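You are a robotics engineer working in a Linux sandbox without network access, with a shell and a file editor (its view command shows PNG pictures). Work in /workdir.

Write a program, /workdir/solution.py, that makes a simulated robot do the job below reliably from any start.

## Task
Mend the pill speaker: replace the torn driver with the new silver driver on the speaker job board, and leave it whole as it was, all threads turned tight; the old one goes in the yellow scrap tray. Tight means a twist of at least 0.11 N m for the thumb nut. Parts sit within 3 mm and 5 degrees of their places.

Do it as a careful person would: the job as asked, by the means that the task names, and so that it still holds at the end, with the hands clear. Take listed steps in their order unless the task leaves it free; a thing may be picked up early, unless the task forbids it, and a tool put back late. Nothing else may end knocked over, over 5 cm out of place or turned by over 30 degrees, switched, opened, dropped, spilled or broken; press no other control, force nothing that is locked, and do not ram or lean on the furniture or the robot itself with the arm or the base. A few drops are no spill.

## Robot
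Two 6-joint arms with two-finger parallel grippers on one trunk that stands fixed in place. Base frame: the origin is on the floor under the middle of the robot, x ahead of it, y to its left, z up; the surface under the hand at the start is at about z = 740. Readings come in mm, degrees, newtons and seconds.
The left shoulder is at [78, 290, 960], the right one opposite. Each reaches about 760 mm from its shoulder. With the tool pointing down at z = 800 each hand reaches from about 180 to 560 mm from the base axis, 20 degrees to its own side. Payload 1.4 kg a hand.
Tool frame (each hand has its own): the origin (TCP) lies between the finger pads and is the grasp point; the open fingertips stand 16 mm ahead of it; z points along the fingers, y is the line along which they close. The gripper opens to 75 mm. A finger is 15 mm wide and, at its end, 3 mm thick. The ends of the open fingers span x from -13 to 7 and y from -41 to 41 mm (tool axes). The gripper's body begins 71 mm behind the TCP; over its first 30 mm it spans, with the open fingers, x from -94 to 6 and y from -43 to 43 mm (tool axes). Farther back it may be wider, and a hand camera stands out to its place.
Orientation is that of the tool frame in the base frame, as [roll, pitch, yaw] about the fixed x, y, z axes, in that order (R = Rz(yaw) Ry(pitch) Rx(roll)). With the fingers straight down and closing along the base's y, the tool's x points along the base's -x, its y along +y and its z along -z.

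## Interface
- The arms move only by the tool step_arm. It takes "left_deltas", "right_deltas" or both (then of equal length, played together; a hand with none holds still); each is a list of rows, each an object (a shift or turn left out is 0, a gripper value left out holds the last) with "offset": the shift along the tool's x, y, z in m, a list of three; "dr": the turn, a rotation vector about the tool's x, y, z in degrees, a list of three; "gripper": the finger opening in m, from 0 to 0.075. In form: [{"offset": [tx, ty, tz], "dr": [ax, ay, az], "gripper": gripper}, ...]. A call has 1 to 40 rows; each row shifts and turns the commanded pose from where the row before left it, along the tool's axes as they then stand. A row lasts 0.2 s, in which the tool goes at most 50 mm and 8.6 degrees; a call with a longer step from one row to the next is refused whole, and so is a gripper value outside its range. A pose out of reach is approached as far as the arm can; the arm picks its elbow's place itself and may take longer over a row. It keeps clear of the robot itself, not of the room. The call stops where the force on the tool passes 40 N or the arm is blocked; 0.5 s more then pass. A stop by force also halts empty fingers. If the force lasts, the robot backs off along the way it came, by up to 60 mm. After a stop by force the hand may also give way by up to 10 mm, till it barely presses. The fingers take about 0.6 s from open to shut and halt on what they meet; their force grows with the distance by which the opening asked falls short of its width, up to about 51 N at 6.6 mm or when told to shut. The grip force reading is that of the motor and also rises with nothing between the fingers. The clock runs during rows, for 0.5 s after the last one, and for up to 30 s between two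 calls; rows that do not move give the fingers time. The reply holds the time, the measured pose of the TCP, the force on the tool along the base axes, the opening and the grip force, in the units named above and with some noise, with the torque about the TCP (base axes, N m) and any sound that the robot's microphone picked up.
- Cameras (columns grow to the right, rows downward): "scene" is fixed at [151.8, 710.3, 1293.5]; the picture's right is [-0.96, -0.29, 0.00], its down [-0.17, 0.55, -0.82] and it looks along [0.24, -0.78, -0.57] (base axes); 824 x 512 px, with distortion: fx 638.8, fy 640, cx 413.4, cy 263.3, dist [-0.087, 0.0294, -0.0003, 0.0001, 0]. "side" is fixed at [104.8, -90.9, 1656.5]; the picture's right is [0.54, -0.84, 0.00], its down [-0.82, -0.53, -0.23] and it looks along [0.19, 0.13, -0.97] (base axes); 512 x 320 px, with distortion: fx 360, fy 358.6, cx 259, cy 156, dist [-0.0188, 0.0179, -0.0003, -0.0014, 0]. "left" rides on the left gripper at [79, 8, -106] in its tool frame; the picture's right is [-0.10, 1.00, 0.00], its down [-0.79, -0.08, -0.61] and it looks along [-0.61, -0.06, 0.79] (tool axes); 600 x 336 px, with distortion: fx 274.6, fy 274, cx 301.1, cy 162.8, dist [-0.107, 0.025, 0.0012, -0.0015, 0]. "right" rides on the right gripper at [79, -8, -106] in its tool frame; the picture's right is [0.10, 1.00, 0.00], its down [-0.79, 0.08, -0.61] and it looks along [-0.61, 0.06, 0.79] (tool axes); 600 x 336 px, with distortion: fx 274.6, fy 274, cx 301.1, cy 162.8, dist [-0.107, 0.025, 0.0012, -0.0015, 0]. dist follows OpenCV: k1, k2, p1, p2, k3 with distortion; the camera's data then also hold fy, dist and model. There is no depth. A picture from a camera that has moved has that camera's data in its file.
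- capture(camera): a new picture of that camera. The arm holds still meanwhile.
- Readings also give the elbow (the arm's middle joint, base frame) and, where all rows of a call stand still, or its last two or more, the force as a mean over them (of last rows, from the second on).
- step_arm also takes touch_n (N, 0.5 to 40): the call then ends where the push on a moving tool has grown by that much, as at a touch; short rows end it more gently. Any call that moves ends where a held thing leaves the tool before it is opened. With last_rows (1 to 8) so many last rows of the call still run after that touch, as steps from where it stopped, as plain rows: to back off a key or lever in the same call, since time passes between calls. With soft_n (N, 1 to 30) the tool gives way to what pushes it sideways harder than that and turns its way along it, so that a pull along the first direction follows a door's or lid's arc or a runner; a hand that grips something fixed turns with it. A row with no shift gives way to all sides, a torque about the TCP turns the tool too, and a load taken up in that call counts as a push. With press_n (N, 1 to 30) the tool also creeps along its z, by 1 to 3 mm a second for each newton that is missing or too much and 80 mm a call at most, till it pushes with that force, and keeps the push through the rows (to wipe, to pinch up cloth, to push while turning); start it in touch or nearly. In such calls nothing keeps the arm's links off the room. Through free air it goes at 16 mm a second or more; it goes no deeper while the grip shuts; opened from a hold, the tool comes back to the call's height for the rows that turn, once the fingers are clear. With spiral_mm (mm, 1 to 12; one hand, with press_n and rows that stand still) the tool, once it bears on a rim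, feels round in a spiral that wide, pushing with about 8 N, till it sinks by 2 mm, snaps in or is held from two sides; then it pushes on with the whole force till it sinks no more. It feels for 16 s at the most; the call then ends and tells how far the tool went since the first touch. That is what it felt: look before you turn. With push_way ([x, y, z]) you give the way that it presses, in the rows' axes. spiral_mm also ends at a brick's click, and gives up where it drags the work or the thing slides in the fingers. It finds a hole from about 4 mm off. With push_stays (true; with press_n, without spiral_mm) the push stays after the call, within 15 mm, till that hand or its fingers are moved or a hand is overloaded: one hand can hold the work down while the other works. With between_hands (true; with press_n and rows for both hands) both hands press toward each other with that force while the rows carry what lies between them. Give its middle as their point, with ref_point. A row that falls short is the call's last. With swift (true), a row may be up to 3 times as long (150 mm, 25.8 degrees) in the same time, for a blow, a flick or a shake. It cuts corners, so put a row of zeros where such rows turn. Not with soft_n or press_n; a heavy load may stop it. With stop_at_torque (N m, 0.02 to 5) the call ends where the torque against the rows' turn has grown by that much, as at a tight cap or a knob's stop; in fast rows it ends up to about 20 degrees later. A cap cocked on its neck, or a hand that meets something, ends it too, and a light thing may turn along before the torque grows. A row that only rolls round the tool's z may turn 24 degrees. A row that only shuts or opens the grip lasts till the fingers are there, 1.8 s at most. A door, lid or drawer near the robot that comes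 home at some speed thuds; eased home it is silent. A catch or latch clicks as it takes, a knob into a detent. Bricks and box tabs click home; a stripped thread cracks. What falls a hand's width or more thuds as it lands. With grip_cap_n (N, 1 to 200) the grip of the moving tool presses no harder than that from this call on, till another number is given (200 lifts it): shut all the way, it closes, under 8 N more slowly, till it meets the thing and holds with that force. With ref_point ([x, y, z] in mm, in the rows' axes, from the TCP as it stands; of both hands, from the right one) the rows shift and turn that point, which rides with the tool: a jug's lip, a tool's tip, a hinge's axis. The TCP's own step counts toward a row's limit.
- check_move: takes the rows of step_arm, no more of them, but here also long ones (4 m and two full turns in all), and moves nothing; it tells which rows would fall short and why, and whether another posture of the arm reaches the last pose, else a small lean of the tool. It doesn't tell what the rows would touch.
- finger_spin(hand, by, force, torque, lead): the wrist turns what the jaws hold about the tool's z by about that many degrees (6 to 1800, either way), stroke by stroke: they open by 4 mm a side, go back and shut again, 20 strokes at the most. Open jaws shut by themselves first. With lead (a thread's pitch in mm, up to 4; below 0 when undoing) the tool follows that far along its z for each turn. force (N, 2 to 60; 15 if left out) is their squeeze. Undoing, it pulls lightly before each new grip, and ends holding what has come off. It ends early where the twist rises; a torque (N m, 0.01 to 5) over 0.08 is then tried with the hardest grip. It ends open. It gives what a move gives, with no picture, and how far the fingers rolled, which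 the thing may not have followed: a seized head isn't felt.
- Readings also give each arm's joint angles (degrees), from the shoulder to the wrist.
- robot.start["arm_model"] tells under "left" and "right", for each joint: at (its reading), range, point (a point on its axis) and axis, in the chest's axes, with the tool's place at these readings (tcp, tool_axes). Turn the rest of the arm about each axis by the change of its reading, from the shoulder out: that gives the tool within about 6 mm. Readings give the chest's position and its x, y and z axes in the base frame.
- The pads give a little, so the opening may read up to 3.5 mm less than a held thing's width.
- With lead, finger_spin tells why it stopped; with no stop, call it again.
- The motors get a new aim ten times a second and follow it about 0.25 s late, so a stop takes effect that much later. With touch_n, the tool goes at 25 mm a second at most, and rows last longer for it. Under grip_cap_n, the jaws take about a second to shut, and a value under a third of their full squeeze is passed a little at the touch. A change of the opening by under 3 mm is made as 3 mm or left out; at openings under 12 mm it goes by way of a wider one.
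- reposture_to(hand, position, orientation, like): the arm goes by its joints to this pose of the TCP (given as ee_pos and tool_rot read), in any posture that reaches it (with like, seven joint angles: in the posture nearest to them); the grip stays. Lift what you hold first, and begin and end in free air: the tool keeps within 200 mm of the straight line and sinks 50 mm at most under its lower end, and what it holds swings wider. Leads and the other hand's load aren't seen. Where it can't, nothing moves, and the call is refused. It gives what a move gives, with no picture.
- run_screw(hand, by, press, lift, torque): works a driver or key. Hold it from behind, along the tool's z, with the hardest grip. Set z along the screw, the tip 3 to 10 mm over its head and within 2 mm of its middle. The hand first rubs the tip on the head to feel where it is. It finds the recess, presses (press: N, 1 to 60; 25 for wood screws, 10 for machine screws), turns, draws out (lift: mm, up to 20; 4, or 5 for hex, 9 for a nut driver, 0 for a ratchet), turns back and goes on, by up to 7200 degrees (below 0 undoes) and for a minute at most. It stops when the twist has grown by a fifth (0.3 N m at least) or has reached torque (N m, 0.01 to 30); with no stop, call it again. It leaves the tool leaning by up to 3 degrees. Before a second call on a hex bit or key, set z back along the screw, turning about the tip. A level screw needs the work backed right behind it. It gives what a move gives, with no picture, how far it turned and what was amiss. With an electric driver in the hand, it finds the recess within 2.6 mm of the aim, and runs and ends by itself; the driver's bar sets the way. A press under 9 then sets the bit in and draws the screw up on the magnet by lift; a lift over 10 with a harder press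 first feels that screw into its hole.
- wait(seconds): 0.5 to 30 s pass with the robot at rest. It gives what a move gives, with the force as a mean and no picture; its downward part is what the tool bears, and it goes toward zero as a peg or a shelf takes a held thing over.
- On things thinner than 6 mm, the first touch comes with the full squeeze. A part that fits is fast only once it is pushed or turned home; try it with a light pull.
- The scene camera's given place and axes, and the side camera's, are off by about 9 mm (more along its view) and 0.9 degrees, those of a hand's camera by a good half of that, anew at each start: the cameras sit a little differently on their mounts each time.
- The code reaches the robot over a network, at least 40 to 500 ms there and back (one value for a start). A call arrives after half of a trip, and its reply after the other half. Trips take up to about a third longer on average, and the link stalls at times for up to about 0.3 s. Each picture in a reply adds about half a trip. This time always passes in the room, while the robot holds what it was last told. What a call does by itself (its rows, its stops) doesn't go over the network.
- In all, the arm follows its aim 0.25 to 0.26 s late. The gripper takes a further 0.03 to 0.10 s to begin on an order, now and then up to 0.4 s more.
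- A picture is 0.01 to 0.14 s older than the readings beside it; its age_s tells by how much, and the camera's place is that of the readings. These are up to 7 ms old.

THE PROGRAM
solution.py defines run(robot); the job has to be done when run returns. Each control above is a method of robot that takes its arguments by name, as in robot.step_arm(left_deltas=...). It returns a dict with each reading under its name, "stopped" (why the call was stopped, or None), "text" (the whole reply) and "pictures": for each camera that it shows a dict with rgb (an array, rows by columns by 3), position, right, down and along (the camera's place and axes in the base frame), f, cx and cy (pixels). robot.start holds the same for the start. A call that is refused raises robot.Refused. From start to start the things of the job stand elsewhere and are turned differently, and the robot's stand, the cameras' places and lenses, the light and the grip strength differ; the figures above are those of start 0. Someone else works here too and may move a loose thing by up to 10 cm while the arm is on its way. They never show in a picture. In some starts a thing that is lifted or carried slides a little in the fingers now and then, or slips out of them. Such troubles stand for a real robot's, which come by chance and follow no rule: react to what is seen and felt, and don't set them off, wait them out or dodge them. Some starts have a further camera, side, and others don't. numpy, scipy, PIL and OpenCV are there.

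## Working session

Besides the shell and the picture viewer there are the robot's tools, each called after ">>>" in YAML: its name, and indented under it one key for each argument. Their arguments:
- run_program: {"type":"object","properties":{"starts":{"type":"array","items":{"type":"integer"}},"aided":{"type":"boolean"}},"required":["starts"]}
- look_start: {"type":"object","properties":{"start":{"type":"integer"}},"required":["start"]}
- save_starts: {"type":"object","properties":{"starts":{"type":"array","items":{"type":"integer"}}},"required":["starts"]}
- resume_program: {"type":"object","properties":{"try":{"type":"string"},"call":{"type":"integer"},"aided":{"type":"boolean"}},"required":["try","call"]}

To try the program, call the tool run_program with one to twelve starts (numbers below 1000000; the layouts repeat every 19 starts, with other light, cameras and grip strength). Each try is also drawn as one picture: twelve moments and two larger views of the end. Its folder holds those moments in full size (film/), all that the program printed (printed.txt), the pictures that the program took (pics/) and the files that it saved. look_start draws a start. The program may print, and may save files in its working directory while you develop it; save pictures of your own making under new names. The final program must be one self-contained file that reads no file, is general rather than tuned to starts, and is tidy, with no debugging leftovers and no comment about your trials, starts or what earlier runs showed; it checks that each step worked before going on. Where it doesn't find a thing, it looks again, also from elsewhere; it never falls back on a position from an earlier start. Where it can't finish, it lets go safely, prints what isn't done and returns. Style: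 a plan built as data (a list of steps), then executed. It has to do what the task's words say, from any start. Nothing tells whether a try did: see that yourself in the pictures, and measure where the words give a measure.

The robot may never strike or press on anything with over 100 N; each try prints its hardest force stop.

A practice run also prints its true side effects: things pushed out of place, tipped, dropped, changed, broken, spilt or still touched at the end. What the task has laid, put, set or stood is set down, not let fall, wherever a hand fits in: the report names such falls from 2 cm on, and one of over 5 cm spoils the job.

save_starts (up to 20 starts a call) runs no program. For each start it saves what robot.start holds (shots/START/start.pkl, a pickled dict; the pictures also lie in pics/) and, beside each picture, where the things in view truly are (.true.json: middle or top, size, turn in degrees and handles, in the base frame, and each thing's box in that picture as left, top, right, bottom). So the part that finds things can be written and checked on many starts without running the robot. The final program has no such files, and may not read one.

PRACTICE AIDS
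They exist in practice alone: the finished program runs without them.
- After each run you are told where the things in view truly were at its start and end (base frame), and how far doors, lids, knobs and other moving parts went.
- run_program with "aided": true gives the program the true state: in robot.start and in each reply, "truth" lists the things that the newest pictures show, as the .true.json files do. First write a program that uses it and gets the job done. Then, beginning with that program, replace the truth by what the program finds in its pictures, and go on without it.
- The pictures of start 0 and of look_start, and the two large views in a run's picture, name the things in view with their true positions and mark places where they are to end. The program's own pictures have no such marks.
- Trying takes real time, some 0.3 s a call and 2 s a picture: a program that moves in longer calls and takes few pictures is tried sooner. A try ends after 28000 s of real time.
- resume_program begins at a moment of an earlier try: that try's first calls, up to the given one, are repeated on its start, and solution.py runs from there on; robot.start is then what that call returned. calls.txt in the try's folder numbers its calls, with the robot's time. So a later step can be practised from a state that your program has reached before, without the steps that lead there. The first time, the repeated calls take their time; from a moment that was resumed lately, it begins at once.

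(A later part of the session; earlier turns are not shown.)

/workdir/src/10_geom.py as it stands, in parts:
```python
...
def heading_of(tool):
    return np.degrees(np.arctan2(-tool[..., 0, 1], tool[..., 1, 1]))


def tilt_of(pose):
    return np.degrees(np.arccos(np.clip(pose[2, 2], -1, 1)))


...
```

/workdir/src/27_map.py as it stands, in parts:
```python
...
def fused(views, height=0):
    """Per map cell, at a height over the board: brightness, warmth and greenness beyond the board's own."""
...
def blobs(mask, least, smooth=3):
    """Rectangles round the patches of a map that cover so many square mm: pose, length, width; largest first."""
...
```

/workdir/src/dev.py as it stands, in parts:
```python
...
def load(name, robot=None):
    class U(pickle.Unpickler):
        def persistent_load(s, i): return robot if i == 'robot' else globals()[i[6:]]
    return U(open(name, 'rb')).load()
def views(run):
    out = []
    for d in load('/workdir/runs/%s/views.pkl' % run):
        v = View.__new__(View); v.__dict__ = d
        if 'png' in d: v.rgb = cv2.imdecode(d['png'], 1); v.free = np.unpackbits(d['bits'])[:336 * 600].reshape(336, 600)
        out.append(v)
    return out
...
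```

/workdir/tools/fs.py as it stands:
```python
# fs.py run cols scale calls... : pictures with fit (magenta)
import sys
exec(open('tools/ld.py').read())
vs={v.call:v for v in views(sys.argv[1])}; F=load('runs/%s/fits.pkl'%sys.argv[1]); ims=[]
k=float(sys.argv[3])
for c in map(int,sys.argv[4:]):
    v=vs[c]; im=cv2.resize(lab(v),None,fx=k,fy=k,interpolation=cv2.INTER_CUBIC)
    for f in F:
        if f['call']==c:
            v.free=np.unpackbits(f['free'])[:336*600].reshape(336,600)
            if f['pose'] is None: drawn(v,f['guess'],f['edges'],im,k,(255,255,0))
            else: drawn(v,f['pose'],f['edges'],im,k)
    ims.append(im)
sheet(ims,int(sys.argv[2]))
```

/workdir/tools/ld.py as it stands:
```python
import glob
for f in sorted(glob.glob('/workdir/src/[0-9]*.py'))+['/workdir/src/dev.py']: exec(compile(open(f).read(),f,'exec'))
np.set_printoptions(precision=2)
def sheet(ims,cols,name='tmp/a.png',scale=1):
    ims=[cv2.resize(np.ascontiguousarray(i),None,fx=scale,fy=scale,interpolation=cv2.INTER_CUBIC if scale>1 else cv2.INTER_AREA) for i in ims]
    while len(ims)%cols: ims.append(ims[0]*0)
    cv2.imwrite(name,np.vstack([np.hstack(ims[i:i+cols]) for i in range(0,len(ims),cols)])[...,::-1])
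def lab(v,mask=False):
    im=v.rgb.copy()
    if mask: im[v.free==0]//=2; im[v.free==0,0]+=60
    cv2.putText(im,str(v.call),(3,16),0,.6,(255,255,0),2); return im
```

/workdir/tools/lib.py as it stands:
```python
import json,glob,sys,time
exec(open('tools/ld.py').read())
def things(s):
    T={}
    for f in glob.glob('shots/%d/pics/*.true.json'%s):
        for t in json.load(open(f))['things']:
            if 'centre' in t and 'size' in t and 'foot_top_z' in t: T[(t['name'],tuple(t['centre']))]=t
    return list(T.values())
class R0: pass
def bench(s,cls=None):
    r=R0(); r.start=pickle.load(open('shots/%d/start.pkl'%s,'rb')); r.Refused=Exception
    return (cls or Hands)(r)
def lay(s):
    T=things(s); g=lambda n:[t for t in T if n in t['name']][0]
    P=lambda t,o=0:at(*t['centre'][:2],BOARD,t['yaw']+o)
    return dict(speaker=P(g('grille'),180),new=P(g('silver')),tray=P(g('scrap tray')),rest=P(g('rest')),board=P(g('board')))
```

>>> run_program:
  starts: [0,5,11,18]
  aided: true

```text
start 0: the program ran to its end; ended at 623 s after 289 calls; force stops 0; side effects: pill blown is still touched; picture: runs/030_start0/film.png
truly, at the start (base frame, mm): pill speaker housing middle [405.0, 91.0, 776.0], turned -109.0 degrees; silver driver middle [323.0, 259.0, 762.0], turned -83.0 degrees; pill speaker grille middle [405.0, 91.0, 790.0], turned -109.0 degrees; yellow scrap tray top [291.0, -118.0, 753.0], turned 148.0 degrees; scrap tray middle [291.0, -118.0, 759.0], turned -32.0 degrees; speaker job board middle [315.0, 46.0, 744.0], turned -89.0 degrees; parts rest middle [220.0, 44.0, 756.0], turned -89.0 degrees; solder reel middle [181.0, -340.0, 754.0], turned -85.0 degrees; speaker leaflet middle [612.0, 61.0, 873.0], turned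 -90.0 degrees; solder reel middle [181.0, -426.0, 754.0], turned -94.0 degrees; wooden caddy middle [421.0, -430.0, 762.0], turned -90.0 degrees
truly, at the end (base frame, mm): pill speaker housing middle [345.0, 78.0, 776.0], turned -101.0 degrees; silver driver middle [323.0, 259.0, 762.0], turned -83.0 degrees; silver driver middle [337.0, 30.0, 775.0], turned -101.0 degrees; driver gasket middle [413.0, 271.0, 751.0], turned -74.0 degrees; clamp plate middle [250.0, 270.0, 755.0], turned -104.0 degrees; thumb nut middle [335.0, 338.0, 754.0], turned 8.0 degrees; thumb nut middle [256.0, 123.0, 754.0], turned 105.0 degrees; pill speaker grille middle [434.0, 2.0, 768.0], turned -91.0 degrees; torn driver middle [237.0, -41.0, 800.0], turned -179.0 degrees; yellow scrap tray top [292.0, -118.0, 753.0], turned 148.0 degrees; parts rest middle [220.0, 44.0, 756.0], turned -89.0 degrees; scrap tray middle [292.0, -118.0, 759.0], turned -32.0 degrees; speaker job board middle [315.0, 46.0, 744.0], turned -89.0 degrees; solder reel middle [181.0, -340.0, 754.0], turned -85.0 degrees; solder reel middle [181.0, -426.0, 754.0], turned -94.0 degrees; flux tin middle [181.0, -510.0, 755.0], turned -90.0 degrees
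    trouble: something lies under the torn driver
    trouble: the left arm is held back
    trouble: the left arm is held back
FAILED at 10 put the torn driver into the scrap tray call 289

start 5: the program ran to its end; ended at 542 s after 226 calls; force stops 0; side effects: none; picture: runs/030_start5/film.png
truly, at the start (base frame, mm): pill speaker housing middle [450.0, 127.0, 776.0], turned -66.0 degrees; silver driver middle [466.0, 360.0, 762.0], turned 80.0 degrees; pill speaker grille middle [450.0, 127.0, 790.0], turned -66.0 degrees; yellow scrap tray top [420.0, -82.0, 753.0], turned 91.0 degrees; scrap tray middle [420.0, -82.0, 759.0], turned -89.0 degrees; solder reel middle [231.0, -240.0, 754.0], turned -85.0 degrees; parts rest middle [261.0, 150.0, 756.0], turned -89.0 degrees; speaker job board middle [356.0, 152.0, 744.0], turned -89.0 degrees; solder reel middle [231.0, -326.0, 754.0], turned -94.0 degrees; wooden caddy middle [471.0, -330.0, 762.0], turned -90.0 degrees; flux tin middle [231.0, -410.0, 755.0], turned -90.0 degrees; speaker leaflet middle [684.0, 19.0, 873.0], turned -91.0 degrees
truly, at the end (base frame, mm): pill speaker housing middle [467.0, 157.0, 776.0], turned -69.0 degrees; silver driver middle [466.0, 360.0, 762.0], turned 80.0 degrees; silver driver middle [484.0, 112.0, 775.0], turned -69.0 degrees; driver gasket middle [467.0, 157.0, 787.0], turned -69.0 degrees; clamp plate middle [467.0, 157.0, 796.0], turned -69.0 degrees; thumb nut middle [440.0, 441.0, 754.0], turned 67.0 degrees; thumb nut middle [500.0, 70.0, 804.0], turned -78.0 degrees; pill speaker grille middle [298.0, -34.0, 768.0], turned -89.0 degrees; torn driver middle [450.0, 202.0, 775.0], turned -69.0 degrees; yellow scrap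 tray top [420.0, -82.0, 753.0], turned 91.0 degrees; speaker job board middle [356.0, 152.0, 744.0], turned -89.0 degrees; scrap tray middle [420.0, -82.0, 759.0], turned -89.0 degrees; speaker leaflet middle [684.0, 19.0, 873.0], turned -91.0 degrees; solder reel middle [231.0, -326.0, 754.0], turned -94.0 degrees; flux tin middle [231.0, -410.0, 755.0], turned -90.0 degrees; solder reel middle [231.0, -240.0, 754.0], turned -85.0 degrees
    trouble: the left arm can't reach [494.  75. 844.]
    trouble: the left arm can't reach [491.  77. 839.]
    trouble: the left arm can't reach [491.  77. 839.]
FAILED at 6 unscrew the second thumb nut call 226

start 11: the program ran to its end; ended at 272 s after 162 calls; force stops 0; side effects: none; picture: runs/030_start11/film.png
truly, at the start (base frame, mm): pill speaker housing middle [402.0, 87.0, 776.0], turned -79.0 degrees; silver driver middle [422.0, 287.0, 762.0], turned -58.0 degrees; pill speaker grille middle [402.0, 87.0, 790.0], turned -79.0 degrees; yellow scrap tray top [433.0, -106.0, 753.0], turned 95.0 degrees; scrap tray middle [433.0, -106.0, 759.0], turned -85.0 degrees; speaker job board middle [362.0, 55.0, 744.0], turned -89.0 degrees; parts rest middle [267.0, 54.0, 756.0], turned -89.0 degrees; solder reel middle [231.0, -340.0, 754.0], turned -85.0 degrees; speaker leaflet middle [657.0, 33.0, 873.0], turned -89.0 degrees; solder reel middle [231.0, -426.0, 754.0], turned -94.0 degrees; wooden caddy middle [471.0, -430.0, 762.0], turned -90.0 degrees; blue cloth middle [647.0, 384.0, 762.0], its own corners [[666.0, 322.0, 741.0], [586.0, 291.0, 758.0], [618.0, 447.0, 741.0], [788.0, 339.0, 760.0]], 19% lying open; flux tin middle [231.0, -510.0, 755.0], turned -90.0 degrees
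truly, at the end (base frame, mm): pill speaker housing middle [368.0, 98.0, 776.0], turned -89.0 degrees; silver driver middle [422.0, 287.0, 762.0], turned -58.0 degrees; pill speaker grille middle [368.0, 98.0, 790.0], turned -89.0 degrees; yellow scrap tray top [433.0, -106.0, 753.0], turned 95.0 degrees; parts rest middle [267.0, 54.0, 756.0], turned -89.0 degrees; speaker job board middle [362.0, 55.0, 744.0], turned -89.0 degrees; scrap tray middle [433.0, -106.0, 759.0], turned -85.0 degrees; solder reel middle [231.0, -340.0, 754.0], turned -85.0 degrees; speaker leaflet middle [657.0, 33.0, 873.0], turned -89.0 degrees; blue cloth middle [647.0, 384.0, 762.0], its own corners [[666.0, 322.0, 741.0], [586.0, 291.0, 758.0], [618.0, 447.0, 741.0], [788.0, 339.0, 760.0]], 19% lying open
    trouble: the job board isn't to be found
    trouble: the job board isn't to be found
    trouble: the job board isn't to be found
FAILED at 3 bring the speaker within reach of both arms call 162

start 18: the program ran to its end; ended at 264 s after 138 calls; force stops 0; side effects: none; picture: runs/030_start18/film.png
truly, at the start (base frame, mm): pill speaker housing middle [422.0, 134.0, 776.0], turned -74.0 degrees; silver driver middle [435.0, 400.0, 762.0], turned 168.0 degrees; pill speaker grille middle [422.0, 134.0, 790.0], turned -74.0 degrees; yellow scrap tray top [378.0, -88.0, 753.0], turned 90.0 degrees; speaker job board middle [318.0, 147.0, 744.0], turned -90.0 degrees; scrap tray middle [378.0, -88.0, 759.0], turned -90.0 degrees; parts rest middle [223.0, 147.0, 756.0], turned -90.0 degrees; solder reel middle [181.0, -240.0, 754.0], turned -85.0 degrees; speaker leaflet middle [623.0, 139.0, 873.0], turned -90.0 degrees; solder reel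 middle [181.0, -326.0, 754.0], turned -94.0 degrees; wooden caddy middle [421.0, -330.0, 762.0], turned -90.0 degrees; blue cloth middle [597.0, 484.0, 762.0], its own corners [[616.0, 422.0, 741.0], [535.0, 392.0, 758.0], [568.0, 547.0, 741.0], [738.0, 439.0, 760.0]], 19% lying open
truly, at the end (base frame, mm): pill speaker housing middle [418.0, 145.0, 776.0], turned -90.0 degrees; silver driver middle [435.0, 400.0, 762.0], turned 168.0 degrees; pill speaker grille middle [418.0, 145.0, 790.0], turned -90.0 degrees; yellow scrap tray top [378.0, -88.0, 753.0], turned 90.0 degrees; speaker job board middle [318.0, 147.0, 744.0], turned -90.0 degrees; parts rest middle [223.0, 147.0, 756.0], turned -90.0 degrees; speaker leaflet middle [623.0, 139.0, 873.0], turned -90.0 degrees; scrap tray middle [378.0, -88.0, 759.0], turned -90.0 degrees; blue cloth middle [597.0, 484.0, 762.0], its own corners [[616.0, 422.0, 741.0], [535.0, 392.0, 758.0], [568.0, 547.0, 741.0], [738.0, 439.0, 760.0]], 19% lying open; solder reel middle [181.0, -240.0, 754.0], turned -85.0 degrees
    trouble: the right arm is held back
    trouble: the right arm is held back
    trouble: the right arm is held back
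FAILED at 3 bring the speaker within reach of both arms call 138
```

```bash
cd /workdir; cat runs/030_start0/log.txt | cut -c1-190
```

```text
==== s00 call 0 t 0 cpu 0
# find where the cameras sit on the hands
==== s01 call 18 t 29 cpu 1
# find the speaker
  learn_arm c30 t46 left
==== s02 call 44 t 71 cpu 2
# find the board, the tray and the new driver
==== s03 call 54 t 87 cpu 2
# bring the speaker within reach of both arms
  choose_place c54 t87
    -> [343.5  83.5] 75 worker left holder left cpu 35.5
  pick c54 t87 speaker left ease 20
      c56 l speaker  [409.5  98.4 748.7] 69.7 d [ 0.9 -0.4 -0.3 -0.1 -0.   0.1] ag 0.00
  put c61 t131 left [343.5  83.5 749. ] 75
      c69 l speaker  [341.2  83.1 749.1] 75.1 d [-0.2  0.3  0.1 -0.2 -0.   0.2] ag 0.00
    T: housing [338.0, 76.0, 776.0] -104.0 0; silv [323.0, 259.0, 762.0] -83.0 0; grille [338.0, 76.0, 790.0] -104.0 0
  learn_arm c69 t143 right
  survey c84 t175
==== s04 call 106 t 210 cpu 45
# pull the grille off
  pull_grille c106 t210
      c109 l speaker  [341.2  83.8 749.5] 74.9 d [-1.5 11.5  0.5  0.1  0.2 -1.3] ag 0.00
   ! 121 step_arm None ['heard: pop']
  put c126 t266 right [433.5   8.5 749. ] 90
      c134 r grille  [440.5  -1.3 748.5] 89.1 d [  3.2 -11.4  -0.5  -0.1  -0.3  -0.7] ag 0.00
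    T: housing [336.0, 76.0, 776.0] -104.0 0; silv [323.0, 259.0, 762.0] -83.0 0; silv [325.0, 30.0, 775.0] -104.0 0; gasket [336.0, 76.0, 787.0] -104.0 0; plate [336.0, 76.0, 796.0] -104.0 
==== s05 call 134 t 281 cpu 45
# unscrew the first thumb nut
  unscrew c134 t281 first nut
      c137 l speaker  [338.4  87.2 750.4] 75.4 d [-2.8  3.4  0.8  0.2 -0.2  0.5] ag 0.55
      c139 l first nut  [365.1 175.9 795.8] 75.4 d [ 3.2 -0.9 -0.   0.   0.   0. ] ag 0.97
      c143 l first nut  [365.3 175.5 796.3] 75.4 d [ 0.3 -0.4 -0.   0.   0.   0. ] ag 0.93
      c146 l first nut  [365.7 175.7 796.8] 75.4 d [0.3 0.2 0.  0.  0.  0. ] ag 0.95
      c149 l first nut  [365.7 175.4 797.3] 75.4 d [ 0.  -0.3 -0.   0.   0.   0. ] ag 0.88
      c152 l first nut  [365.7 175.7 797.8] 75.4 d [-0.   0.2  0.   0.   0.   0. ] ag 0.95
      c155 l first nut  [366.3 175.5 798.2] 75.4 d [ 0.7 -0.2 -0.   0.   0.   0. ] ag 0.95
      c158 l first nut  [367.  176.2 798.7] 75.4 d [0.7 0.7 0.  0.  0.  0. ] ag 0.98
      c161 l first nut  [369.2 177.7 799.2] 75.4 d [2.1 1.5 0.  0.  0.  0. ] ag 1.00
      c164 l first nut  [369.2 177.8 799.7] 75.4 d [0.  0.1 0.  0.  0.  0. ] ag 0.98
      c167 l first nut  [369.3 177.7 800.2] 75.4 d [ 0.1 -0.1 -0.   0.   0.   0. ] ag 0.95
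      c170 l first nut  [370.  178.4 800.6] 75.4 d [0.7 0.6 0.  0.  0.  0. ] ag 0.98
  comes_off c171 t382 left first nut
      c172 l speaker  [343.1  88.3 749.9] 75.0 d [-3.4 -0.5 -0.5 -0.  -0.1 -0.3] ag 0.79
      c174 l speaker  [342.8  88.9 749.9] 74.9 d [-0.3  0.6 -0.1  0.  -0.1 -0.2] ag 0.81
      c175 l first nut (held)  [365.1 178.1 824.4] -0.3 d [-0.6  1.  -0.1 -0.   0.  -0. ] ag 0.88
    T: housing [339.0, 79.0, 776.0] -104.0 0; silv [323.0, 259.0, 762.0] -83.0 0; silv [327.0, 32.0, 775.0] -104.0 0; gasket [339.0, 79.0, 787.0] -104.0 0; plate [339.0, 79.0, 796.0] -104.0 
  put c175 t385 left [338.5 348.5 749. ] -90
      c177 l first nut (held)  [337.6 350.4 766.9] -90.2 d [ 0.  -0.2 -0.4  0.   0.   0. ] ag 0.72
      c183 l first nut  [340.9 349.4 748.8] -89.9 d [ 0.2  0.4 -0.2 -0.  -0.  -0. ] ag 0.91
    T: housing [339.0, 79.0, 776.0] -104.0 0; silv [323.0, 259.0, 762.0] -83.0 0; silv [327.0, 32.0, 775.0] -104.0 0; gasket [339.0, 79.0, 787.0] -104.0 0; plate [339.0, 79.0, 796.0] -104.0 
==== s06 call 183 t 399 cpu 48
# unscrew the second thumb nut
  unscrew c183 t399 second nut
      c185 l speaker  [342.2  86.1 751.7] 74.5 d [-1.  -2.2  1.8 -0.1 -0.1 -0.6] ag 0.52
      c187 l second nut  [319.7  -4.5 796.3] 74.5 d [ 2.5 -1.   0.   0.   0.   0. ] ag 0.95
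      c191 l second nut  [320.3  -4.4 796.8] 74.5 d [0.6 0.  0.  0.  0.  0. ] ag 0.93
      c194 l second nut  [320.3  -4.1 797.3] 74.5 d [-0.   0.4  0.   0.   0.   0. ] ag 0.88
      c197 l second nut  [321.6  -4.3 797.8] 74.5 d [ 1.3 -0.3  0.   0.   0.   0. ] ag 0.90
      c200 l second nut  [322.1  -4.2 798.2] 74.5 d [0.6 0.1 0.  0.  0.  0. ] ag 0.84
      c203 l second nut  [325.5  -5.1 798.7] 74.5 d [ 3.4 -0.9  0.   0.   0.   0. ] ag 0.93
      c206 l second nut  [329.2  -6.6 799.2] 74.5 d [ 3.6 -1.5  0.   0.   0.   0. ] ag 0.84
      c209 l second nut  [328.9  -6.5 799.7] 74.5 d [-0.3  0.1 -0.   0.   0.   0. ] ag 0.93
      c212 l second nut  [329.9  -7.1 800.2] 74.5 d [ 1.  -0.6  0.   0.   0.   0. ] ag 0.81
      c215 l second nut  [330.6  -6.7 800.6] 74.5 d [0.7 0.4 0.  0.  0.  0. ] ag 0.86
      c218 l second nut  [331.7  -6.6 801.1] 74.5 d [1.1 0.  0.  0.  0.  0. ] ag 0.81
  comes_off c219 t497 left second nut
      c220 l speaker  [347.9  82.8 751.7] 78.9 d [-8.8 -0.1  0.   0.  -0.1  4.4] ag 0.74
      c222 l speaker  [348.1  83.  752.2] 78.5 d [ 0.3  0.1  0.5  0.1 -0.1 -0.4] ag 0.75
      c223 l second nut (held)  [326.4  -3.2 824. ] -0.4 d [ 0.4  1.3 -0.  -0.   0.   0. ] ag 0.80
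    T: housing [344.0, 78.0, 776.0] -101.0 0; silv [323.0, 259.0, 762.0] -83.0 0; silv [336.0, 30.0, 775.0] -101.0 0; gasket [345.0, 77.0, 787.0] -101.0 0; plate [345.0, 77.0, 796.0] -101.0 
  put c223 t500 left [258.5 128.5 749. ] 0
      c225 l second nut (held)  [256.4 130.4 770.5] 0.2 d [ 0.2  0.  -0.4 -0.   0.   0. ] ag 0.92
      c231 l second nut  [260.4 132.4 749. ] -0.1 d [ 0.6  2.2 -0.   0.  -0.  -0. ] ag 0.91
    T: housing [344.0, 78.0, 776.0] -101.0 0; silv [323.0, 259.0, 762.0] -83.0 0; silv [336.0, 30.0, 775.0] -101.0 0; gasket [345.0, 77.0, 787.0] -101.0 0; plate [345.0, 77.0, 796.0] -101.0 
==== s07 call 231 t 513 cpu 50
# take the clamp plate out
  pick c231 t513 plate left ease 16
      c233 l speaker  [348.9  85.7 750.2] 78.4 d [ 1.1  2.8 -1.5  0.  -0.  -0.4] ag 0.58
      c238 l plate (held)  [348.1  86.  790.5] 78.6 d [-0.6 -0.1 -0.6 -0.8 -3.6  0.2] ag 0.64
  put c239 t530 left [253.5 278.5 749. ] 75
      c241 l plate (held)  [254.7 282.1 770.4] 75.3 d [ 1.4 -0.3 -1.1  0.5  2.8 -0.1] ag 0.80
      c247 l plate  [255.5 281.2 749. ] 75.2 d [-1.7  1.1  0.  -0.  -0.1  0. ] ag 0.69
    T: housing [344.0, 78.0, 776.0] -101.0 0; silv [323.0, 259.0, 762.0] -83.0 0; silv [336.0, 30.0, 775.0] -101.0 0; gasket [345.0, 78.0, 787.0] -101.0 0; plate [250.0, 270.0, 755.0] -104.0
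==== s08 call 247 t 544 cpu 53
# take the gasket out
  pick c247 t544 gasket left ease 14
      c249 l speaker  [350.2  85.5 751.3] 78.4 d [ 1.2 -0.2  1.   0.4 -0.  -0.1] ag 0.75
      c254 l gasket (held)  [349.5  84.6 786.4] 78.0 d [ 0.4 -0.6 -0.4  0.5 -0.3 -0.3] ag 0.72
  put c255 t562 left [418.5 278.5 749. ] 105
      c257 l gasket (held)  [419.1 278.8 768.5] 105.4 d [-0.4 -0.4 -1.3 -1.2  0.4  0.1] ag 0.84
      c263 l gasket  [418.6 279.6 748.2] 105.1 d [-0.6  0.  -0.8  0.2  0.1  0.3] ag 0.82
    T: housing [344.0, 78.0, 776.0] -101.0 0; silv [323.0, 259.0, 762.0] -83.0 0; silv [336.0, 30.0, 775.0] -101.0 0; gasket [413.0, 271.0, 751.0] -74.0 0; plate [250.0, 270.0, 755.0] -104.0
==== s09 call 263 t 575 cpu 54
# see which driver is torn
      c265 l speaker  [348.6  85.7 749.8] 78.7 d [-1.6  0.2 -1.4 -0.1  0.   0.4] ag 0.69
==== s10 call 265 t 579 cpu 55
# put the torn driver into the scrap tray
  pick c265 t579 torn driver left ease 20
      c267 l speaker  [349.8  86.  750.3] 78.4 d [ 1.2  0.2  0.4 -0.1  0.  -0.3] ag 0.76
      c272 l torn driver (held)  [358.7 133.  763.5] 78.5 d [ 0.1 -0.3  0.1 -0.4  0.3  0.1] ag 0.88
  put c273 t596 left [ 294.9 -123.4  753. ] 28 tray
      c275 l torn driver (held)  [ 291.5 -120.7  774.1] 27.7 d [ 0.5  0.   0.6 -0.  -0.2  0.3] ag 0.74
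      c275 l tray  [ 289.5 -113.1  746.6] 146.4 d [-5.4 10.3 -2.4 -0.1 -0.  -1.5] ag 0.88
   TROUBLE something lies under the torn driver  @ _run_code:88/<module>:75/scrap:1706/put:1391
  regroup c277 t605
  put c281 t610 left [238.5 -31.5 749. ] 0
   TROUBLE the left arm is held back  @ free_hands:1751/set_aside:1403/put:1379/travel:877/cross:893/move:659/lag:668
  regroup c283 t615
  put c287 t620 left [238.5 -31.5 749. ] 0
   TROUBLE the left arm is held back  @ free_hands:1751/set_aside:1403/put:1379/travel:877/cross:893/move:659/lag:668
==== end call 289 t 623 cpu 58
```

```bash
cd /workdir; for s in 5 11 18; do echo == $s; grep -v "^      c" runs/030_start$s/log.txt | cut -c1-220; done
```

```text
== 5
==== s00 call 0 t 0 cpu 0
# find where the cameras sit on the hands
==== s01 call 18 t 31 cpu 1
# find the speaker
  learn_arm c30 t49 left
==== s02 call 44 t 76 cpu 2
# find the board, the tray and the new driver
==== s03 call 54 t 93 cpu 3
# bring the speaker within reach of both arms
  choose_place c54 t93
    -> [440.5 168. ] 91 worker left holder right cpu 36.6
  pick c54 t93 speaker left ease 20
  put c63 t142 left [440.5 168.  749. ] 91
    T: housing [436.0, 170.0, 776.0] -89.0 0; silv [466.0, 360.0, 762.0] 80.0 0; grille [436.0, 170.0, 790.0] -89.0 0
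  learn_arm c71 t155 right
  survey c80 t176
==== s04 call 102 t 214 cpu 47
# pull the grille off
  pull_grille c102 t214
   ! 120 step_arm None ['heard: pop']
  put c127 t287 left [292.9 -30.  749. ] 91
    T: housing [437.0, 170.0, 776.0] -88.0 0; silv [466.0, 360.0, 762.0] 80.0 0; silv [438.0, 122.0, 775.0] -88.0 0; gasket [437.0, 170.0, 787.0] -88.0 0; plate [437.0, 170.0, 796.0] -88.0 0; nut [439.0, 77.0, 799.0] -88
==== s05 call 135 t 303 cpu 48
# unscrew the first thumb nut
  unscrew c135 t303 first nut
  comes_off c171 t409 left first nut
    T: housing [437.0, 171.0, 776.0] -88.0 0; silv [466.0, 360.0, 762.0] 80.0 0; gasket [437.0, 171.0, 787.0] -88.0 0; plate [437.0, 171.0, 796.0] -88.0 0; nut [434.0, 266.0, 826.0] 66.0 1; grille [298.0, -33.0, 768.0] -
  put c175 t412 left [439.1 442.8 749. ] 1
    T: housing [437.0, 171.0, 776.0] -88.0 0; silv [466.0, 360.0, 762.0] 80.0 0; nut [440.0, 441.0, 754.0] 67.0 0; grille [298.0, -33.0, 768.0] -89.0 0
==== s06 call 183 t 428 cpu 51
# unscrew the second thumb nut
  unscrew c183 t428 second nut
  comes_off c219 t534 left second nut
   TROUBLE the left arm can't reach [494.  75. 844.]  @ take_out:1689/unscrew:1611/comes_off:1592/move:657/path:634/lead:606
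  regroup c220 t534
   TROUBLE the left arm can't reach [491.  77. 839.]  @ regroup:1755/free_hands:1748/move:657/path:634/lead:606
  regroup c223 t538
   TROUBLE the left arm can't reach [491.  77. 839.]  @ regroup:1755/free_hands:1748/move:657/path:634/lead:606
==== end call 226 t 542 cpu 52
== 11
==== s00 call 0 t 0 cpu 0
# find where the cameras sit on the hands
==== s01 call 18 t 29 cpu 1
# find the speaker
  learn_arm c30 t46 left
==== s02 call 44 t 71 cpu 2
# find the board, the tray and the new driver
==== s03 call 54 t 87 cpu 3
# bring the speaker within reach of both arms
  choose_place c54 t87
    -> [374.  103.8] 91 worker left holder left cpu 5.5
  pick c54 t87 speaker left ease 20
  put c61 t106 left [374.  103.8 749. ] 91
    T: housing [368.0, 98.0, 776.0] -89.0 0; silv [422.0, 287.0, 762.0] -58.0 0; grille [368.0, 98.0, 790.0] -89.0 0
  learn_arm c69 t117 right
  survey c82 t144
   TROUBLE the job board isn't to be found  @ _run_code:88/<module>:75/get_ready:1680/survey:1045
  regroup c104 t181
  search c107 t184 speaker
  search c110 t190 new driver
  survey c112 t193
   TROUBLE the job board isn't to be found  @ <module>:75/regroup:1760/survey:1045
  regroup c133 t226
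  search c136 t229 speaker
  search c139 t236 new driver
  survey c141 t239
   TROUBLE the job board isn't to be found  @ <module>:75/regroup:1760/survey:1045
==== end call 162 t 272 cpu 12
== 18
==== s00 call 0 t 0 cpu 0
# find where the cameras sit on the hands
==== s01 call 18 t 31 cpu 1
# find the speaker
  learn_arm c30 t48 left
==== s02 call 44 t 75 cpu 2
# find the board, the tray and the new driver
==== s03 call 54 t 91 cpu 2
# bring the speaker within reach of both arms
  choose_place c54 t91
    -> [419.1 144.4] 89 worker left holder right cpu 14.3
  pick c54 t91 speaker left ease 20
  put c61 t120 left [419.1 144.4 749. ] 89
    T: housing [418.0, 145.0, 776.0] -90.0 0; silv [435.0, 400.0, 762.0] 168.0 0; grille [418.0, 145.0, 790.0] -90.0 0
  learn_arm c69 t132 right
   TROUBLE the right arm is held back  @ get_ready:1679/learn_arm:1008/vantage:995/travel:877/cross:893/move:659/lag:668
  regroup c80 t157
  search c83 t160 speaker
  search c86 t167 new driver
  survey c88 t170
  learn_arm c98 t187 right
   TROUBLE the right arm is held back  @ get_ready:1679/learn_arm:1008/vantage:995/travel:877/cross:893/move:659/lag:668
  regroup c109 t211
  search c112 t214 speaker
  search c115 t220 new driver
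  survey c117 t224
  learn_arm c127 t240 right
   TROUBLE the right arm is held back  @ get_ready:1679/learn_arm:1008/vantage:995/travel:877/cross:893/move:659/lag:668
==== end call 138 t 264 cpu 23
```

```bash
cd /workdir; cat > tools/mv.py <<'EOF'
# mv.py run first last
import sys
exec(open('tools/ld.py').read())
np.set_printoptions(precision=1)
for m in load('runs/%s/moves.pkl'%sys.argv[1]):
    if int(sys.argv[2])<=m['call']<=int(sys.argv[3]):
        print(m['call'],'t%.0f'%m['t'],m['arm'][0],'n%d'%m['n'],m['pose'][:3,3],'h%.0f tilt%.0f'%(heading_of(m['pose']),tilt_of(-m['pose'])),'q',m['q'].round(),'lag',m['aim']-m['q'],'F',np.round(m['F']),'Mz',m['M'][2],'w',m['w'],m['who'].split('/',1)[-1][-32:],m['stop'] or '')
EOF
python tools/mv.py 030_start0 272 289; python tools/mv.py 030_start18 69 80; sed -n '/second thumb/,$p' runs/030_start5/log.txt | grep "^      c" | cut -c1-150;  python tools/mv.py 030_start5 184 220
```

```text
273 t596 l n9 [354.7 136.7 819.9] h-101 tilt1 q [ 37.  30. 105.  50.  92. -62.] lag [ 0.4 -0.5 -2.5  1.6  0.6  0.9] F [-0.  0. -3.] Mz -0.03 w 45.2 fetch/pick 
274 t601 l n19 [ 290.7 -120.6  804.9] h-152 tilt1 q [ 66.  59.  56.  69.  93. -84.] lag [ 0.   2.5 -2.9  1.1  0.6 -0.6] F [-3.  8.  1.] Mz 0.06 w 45.2 travel/cross 
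276 t603 l n4 [ 286.6 -110.4  788. ] h-154 tilt1 q [ 66.  57.  63.  63.  92. -85.] lag [-0.4 -0.8 -1.  -0.1 -0.8 -0.7] F [ 3. -8. -1.] Mz 0.03 w 45.2 put 
277 t605 l n5 [ 286.2 -110.7  787.4] h-154 tilt1 q [ 66.  57.  64.  63.  92. -85.] lag [-0.5  3.2 -0.5 -1.5 -1.5 -0.7] F [-1. -2.  8.] Mz 0.05 w 45.2 put 
279 t607 l n1 [ 287.2 -110.6  788.2] h-154 tilt1 q [ 66.  57.  64.  63.  93. -86.] lag [-0.   0.1 -0.1  0.  -0.1  0. ] F [-1.  1.  0.] Mz 0.0 w 45.2 free_hands/grip 
281 t610 l n5 [ 287.  -107.5  806.4] h-154 tilt1 q [ 66.  56.  61.  68.  93. -86.] lag [-0.  -2.  -0.5  0.3  0.   0.1] F [-0. -1. -3.] Mz -0.02 w 45.2 free_hands 
282 t614 l n10 [237.3 -31.7 817. ] h-180 tilt0 q [  67.   31.  104.   49.   92. -110.] lag [ 0.2  3.   1.3 -3.9 -0.4 -1. ] F [ 2. -1.  0.] Mz 0.03 w 45.2 travel/cross 
285 t617 l n1 [238.2 -34.  816.9] h180 tilt1 q [  67.   31.  104.   49.   92. -111.] lag [ 0. -0.  0. -0. -0.  0.] F [ 1.  0. -0.] Mz -0.02 w 45.2 free_hands/grip 
287 t620 l n5 [238.9 -31.6 839.3] h-180 tilt0 q [  67.   29.  102.   54.   92. -111.] lag [ 0.1 -1.4 -0.8  0.3  0.2 -0. ] F [ 0.  0. -4.] Mz 0.04 w 45.2 free_hands 
288 t622 l n6 [239.  -32.9 821.5] h180 tilt1 q [  67.   30.  103.   50.   92. -111.] lag [ 0.2  3.1  2.2 -5.   0.9 -0.6] F [0. 0. 2.] Mz 0.08 w 45.2 travel/cross 
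70 t137 l n16 [269.6 319.3 961.4] h-0 tilt0 q [ -4.  -3. 112.  72.  90.  -3.] lag [-0.3 -0.7  0.9  0.3 -0.6  0.7] F [ 2. -0.  1.] Mz -0.06 w 74.9 travel/park/cross 
71 t141 r n14 [383.1 106.3 883.4] h51 tilt23 q [51. 48. 60. 50. 90.  0.] lag [ 0.   1.4 -1.1  0.8 -0.7 -0.6] F [-7. -8. -1.] Mz -0.03 w 75.0 vantage/travel/cross 
73 t145 r n9 [430.   95.  868.3] h102 tilt24 q [ 48.  60.  38.  64.  75. -38.] lag [-0.2  2.  -2.2  1.4 -0.9 -0.8] F [-8. -7. -1.] Mz -0.07 w 75.0 vantage/travel/cross 
75 t148 r n6 [406.6  98.4 852.6] h81 tilt25 q [ 49.  49.  63.  43.  79. -22.] lag [ 0.3 -1.8  0.8 -1.   0.5  0.4] F [ 9.  7. -1.] Mz 0.07 w 75.0 vantage/travel/cross 
77 t153 r n12 [406.4 114.4 867.1] h25 tilt32 q [ 54.  47.  66.  37. 107.  33.] lag [ 0.3  1.6 -1.2  0.9  0.8  0.9] F [-5. -8. -0.] Mz 0.09 w 75.0 vantage/travel/cross 
79 t156 r n9 [365.1 144.7 871.6] h1 tilt44 q [ 64.  53.  56.  50. 130.  63.] lag [ 1.8  5.3 -7.9  7.9  4.9  7.3] F [ -3. -10.  -2.] Mz 0.08 w 75.0 vantage/travel/cross 
      c185 l speaker  [434.8 170.  751.8] 92.4 d [-2.3 -1.1  2.1 -0.2 -0.1 -0.1] ag 0.61
      c187 l second nut  [442.9  78.8 796.4] 92.4 d [ 4.3  1.8  0.  -0.  -0.  -0. ] ag 0.90
      c191 l second nut  [445.   77.5 796.9] 92.4 d [ 2.2 -1.3  0.  -0.  -0.  -0. ] ag 0.93
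      c194 l second nut  [449.   77.6 797.4] 92.4 d [ 3.9  0.1  0.  -0.  -0.  -0. ] ag 0.89
      c197 l second nut  [454.5  76.1 797.9] 92.4 d [ 5.6 -1.5  0.  -0.  -0.  -0. ] ag 0.93
      c200 l second nut  [458.1  76.5 798.3] 92.4 d [ 3.5  0.3  0.  -0.  -0.  -0. ] ag 0.91
      c203 l second nut  [460.6  75.5 798.8] 92.4 d [ 2.5 -0.9  0.  -0.  -0.  -0. ] ag 0.89
      c206 l second nut  [466.   75.7 799.3] 92.4 d [ 5.4  0.2  0.  -0.  -0.  -0. ] ag 0.86
      c209 l second nut  [470.   76.3 799.8] 92.4 d [ 4.   0.5  0.  -0.  -0.  -0. ] ag 0.86
      c212 l second nut  [477.8  76.3 800.3] 92.4 d [ 7.8  0.1  0.  -0.  -0.  -0. ] ag 0.89
      c215 l second nut  [483.8  78.  800.8] 92.4 d [ 6.   1.7  0.  -0.  -0.  -0. ] ag 0.82
      c218 l second nut  [489.1  76.9 801.2] 92.4 d [ 5.2 -1.1  0.  -0.  -0.  -0. ] ag 0.70
      c220 l speaker  [485.4 159.8 751.9] 86.9 d [  0.1 -10.    0.1  -0.    0.1  -5.5] ag 0.47
184 t434 l n23 [437.3  72.9 851.6] h-31 tilt0 q [30. 54. 55. 71. 88. -0.] lag [-0.2  0.7 -0.8  0.8 -0.2 -1. ] F [-9.  4. -1.] Mz 0.05 w 35.7 over_nut/travel/cross 
186 t439 l n17 [442.2  77.  839.3] h-138 tilt0 q [  35.   40.   82.   58.   89. -102.] lag [-0.1 -2.4  1.5 -0.6  0.7 -1. ] F [ 6. -4. -0.] Mz 0.08 w 35.7 unscrew/over_nut 
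188 t442 l n5 [445.7  75.4 817.1] h-139 tilt0 q [  35.   42.   84.   53.   88. -104.] lag [-0.3  0.6  1.4 -0.7 -0.4 -0.3] F [-0. -0.  2.] Mz 0.02 w 35.7 unscrew/over_nut 
189 t446 l n15 [442.8  73.9 817.5] h77 tilt1 q [ 24.  43.  83.  54.  87. 101.] lag [ 0.  -2.   1.8 -1.3  0.5  1.6] F [ 5. -2.  1.] Mz -0.08 w 19.8 unscrew/stroke 
190 t450 l n15 [445.4  79.2 815.2] h-137 tilt0 q [  35.   43.   84.   54.   88. -103.] lag [-0.1 -2.2  1.4 -0.6  0.6 -1.2] F [ 6. -4. -1.] Mz 0.03 w 35.7 unscrew/swing_back/stroke 
192 t455 l n15 [446.1  73.2 816. ] h77 tilt0 q [ 24.  43.  82.  54.  88. 101.] lag [-0.1 -1.9  1.4 -0.5  0.9  1.4] F [ 6. -3.  0.] Mz -0.08 w 18.9 unscrew/stroke 
193 t459 l n15 [449.2  80.4 814.2] h-137 tilt1 q [  35.   43.   83.   54.   89. -102.] lag [-0.  -2.4  1.3 -0.3 -0.2 -1.3] F [ 6. -5. -1.] Mz 0.06 w 35.7 unscrew/swing_back/stroke 
195 t464 l n15 [452.4  71.1 815.1] h77 tilt1 q [ 24.  44.  81.  54.  88. 101.] lag [-0.1 -2.3  1.6  0.1  0.5  1.3] F [ 7. -2.  0.] Mz -0.02 w 20.1 unscrew/stroke 
196 t468 l n15 [450.7  78.9 816. ] h-137 tilt1 q [  35.   44.   82.   55.   89. -102.] lag [-0.1 -2.   0.8 -0.2 -0.3 -1.2] F [ 6. -4. -1.] Mz 0.07 w 36.0 unscrew/swing_back/stroke 
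198 t473 l n15 [455.9  74.6 816.3] h78 tilt0 q [ 24.  45.  79.  56.  88. 101.] lag [ 0.2 -2.1  1.6 -0.9  0.2  1.5] F [ 7. -2. -0.] Mz -0.09 w 18.9 unscrew/stroke 
199 t477 l n15 [457.1  74.2 817.2] h-137 tilt1 q [  35.   46.   78.   56.   89. -102.] lag [-0.2 -2.2  1.4 -0.8 -0.4 -1.3] F [ 7. -5. -1.] Mz 0.04 w 36.0 unscrew/swing_back/stroke 
201 t482 l n15 [459.   75.2 816.9] h78 tilt0 q [ 23.  46.  78.  56.  88. 101.] lag [ 0.2 -1.8  1.  -0.5  0.   1.4] F [ 6. -3. -0.] Mz -0.06 w 20.1 unscrew/stroke 
202 t486 l n15 [458.6  74.1 815.5] h-137 tilt0 q [  34.   46.   78.   56.   88. -103.] lag [-0.3 -2.1  0.9 -0.4  0.2 -1.2] F [ 6. -5. -1.] Mz 0.05 w 36.0 unscrew/swing_back/stroke 
204 t491 l n15 [463.4  72.3 816. ] h78 tilt0 q [ 24.  47.  76.  57.  89. 102.] lag [-0.  -2.3  1.7 -0.4  0.1  1.3] F [ 7. -3.  0.] Mz -0.09 w 18.9 unscrew/stroke 
205 t495 l n15 [466.4  77.9 818.3] h-137 tilt1 q [  34.   47.   75.   58.   89. -103.] lag [ 0.  -2.7  2.2 -1.2 -0.2 -1.1] F [ 6. -4. -2.] Mz 0.04 w 36.0 unscrew/swing_back/stroke 
207 t500 l n15 [466.8  70.9 818.6] h78 tilt1 q [ 23.  48.  74.  58.  88. 101.] lag [ 0.  -2.3  2.1 -1.1  0.6  1.7] F [ 8. -3. -0.] Mz -0.08 w 19.5 unscrew/stroke 
208 t504 l n15 [469.1  75.5 817.2] h-137 tilt1 q [  34.   48.   74.   59.   89. -103.] lag [-0.2 -2.7  2.  -1.2  0.2 -1. ] F [ 7. -4. -2.] Mz 0.06 w 36.3 unscrew/swing_back/stroke 
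210 t509 l n15 [475.9  74.5 817.9] h79 tilt1 q [ 23.  49.  72.  58.  89. 101.] lag [ 0.2 -2.5  2.3 -0.6  0.2  1.6] F [ 7. -3.  1.] Mz -0.07 w 20.1 unscrew/stroke 
211 t513 l n15 [474.6  78.8 818.9] h-136 tilt1 q [  33.   48.   72.   59.   89. -103.] lag [-0.1 -2.5  1.8 -1.  -0.5 -1.2] F [ 8. -3. -1.] Mz 0.04 w 36.0 unscrew/swing_back/stroke 
213 t518 l n15 [482.6  75.5 819.5] h79 tilt1 q [ 22.  50.  70.  60.  88. 102.] lag [ 0.3 -2.1  1.8 -0.5 -0.2  1.5] F [ 8. -2.  0.] Mz -0.08 w 18.9 unscrew/stroke 
214 t522 l n15 [483.6  73.5 818. ] h-136 tilt0 q [  33.   51.   67.   62.   89. -103.] lag [-0.2 -3.1  2.8 -1.4 -0.3 -1. ] F [ 7. -6. -1.] Mz 0.07 w 36.0 unscrew/swing_back/stroke 
216 t527 l n15 [487.2  78.  818.7] h80 tilt0 q [ 22.  51.  67.  62.  88. 102.] lag [ 0.2 -2.5  2.4 -1.2 -0.3  1.4] F [ 7. -1. -0.] Mz -0.07 w 18.9 unscrew/stroke 
217 t531 l n15 [489.9  82.1 818.6] h-135 tilt1 q [  32.   52.   66.   62.   88. -103.] lag [ 0.1 -2.8  2.3 -1.3 -0.3 -1.1] F [ 6. -4. -1.] Mz 0.03 w 36.0 unscrew/swing_back/stroke 
219 t534 l n15 [494.2  74.7 818.4] h-43 tilt1 q [ 28.  78.  15.  86.  88. -15.] lag [ -6.  -28.   52.3 -24.4  -0.1 117.9] F [-2.  2. -0.] Mz -0.05 w 19.8 unscrew/stroke 
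```

View /workdir/runs/030_start0/film.png

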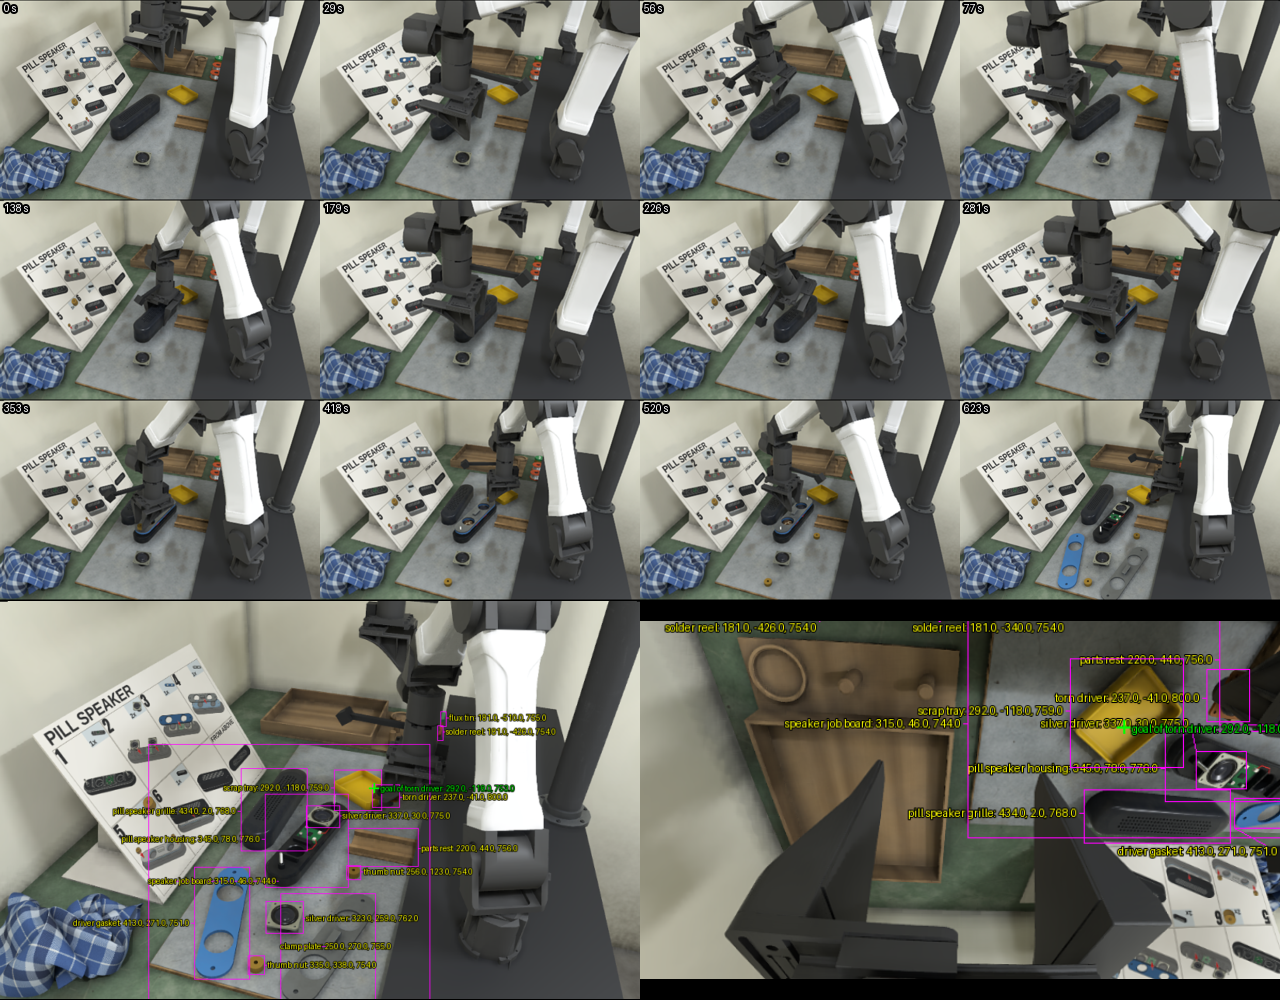

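```bash
cd /workdir; python tools/fs.py 030_start0 2 1.6 137 185 233 275; cp tmp/a.png tmp/b.png
cat > tools/t25.py <<'EOF'
exec(open('tools/lib.py').read())
def pic(c,extra=None):
    im=np.dstack([128+150*c[...,0]+100*c[...,1],128+150*c[...,0]+400*c[...,2],128+150*c[...,0]-100*c[...,1]]); im=np.nan_to_num(im).clip(0,255).astype(np.uint8)
    if extra is not None: im[extra&~ndi.binary_erosion(extra)]=(255,0,255)
    return im[::-1,::-1]
vs=[v for v in views('030_start11') if 83<=v.call<=104]; print([(v.call,v.arm) for v in vs])
ims=[]
for g in (vs[:5],vs[5:],vs):
    c=fused(g); bright, warm, green = np.moveaxis(c, -1, 0); m=(abs(warm) < 0.2) & (abs(green) < 0.06) & (bright < 0.6)
    print([(p[:2,3],l,w) for p,l,w in blobs(m,50000,5)]); ims.append(pic(c,m))
sheet(ims,3,scale=1.6)
EOF
python tools/t25.py
```

```text
[(85, 'left'), (87, 'left'), (89, 'left'), (91, 'left'), (93, 'left'), (96, 'right'), (98, 'right'), (100, 'right'), (102, 'right'), (104, 'right')]
[(array([336.06,  67.83]), 661.0858154296875, 329.66058349609375)]
[(array([370.05,  49.3 ]), 658.7953491210938, 335.12506103515625)]
[(array([420. ,  59.5]), 689.9998779296875, 482.99993896484375)]
```

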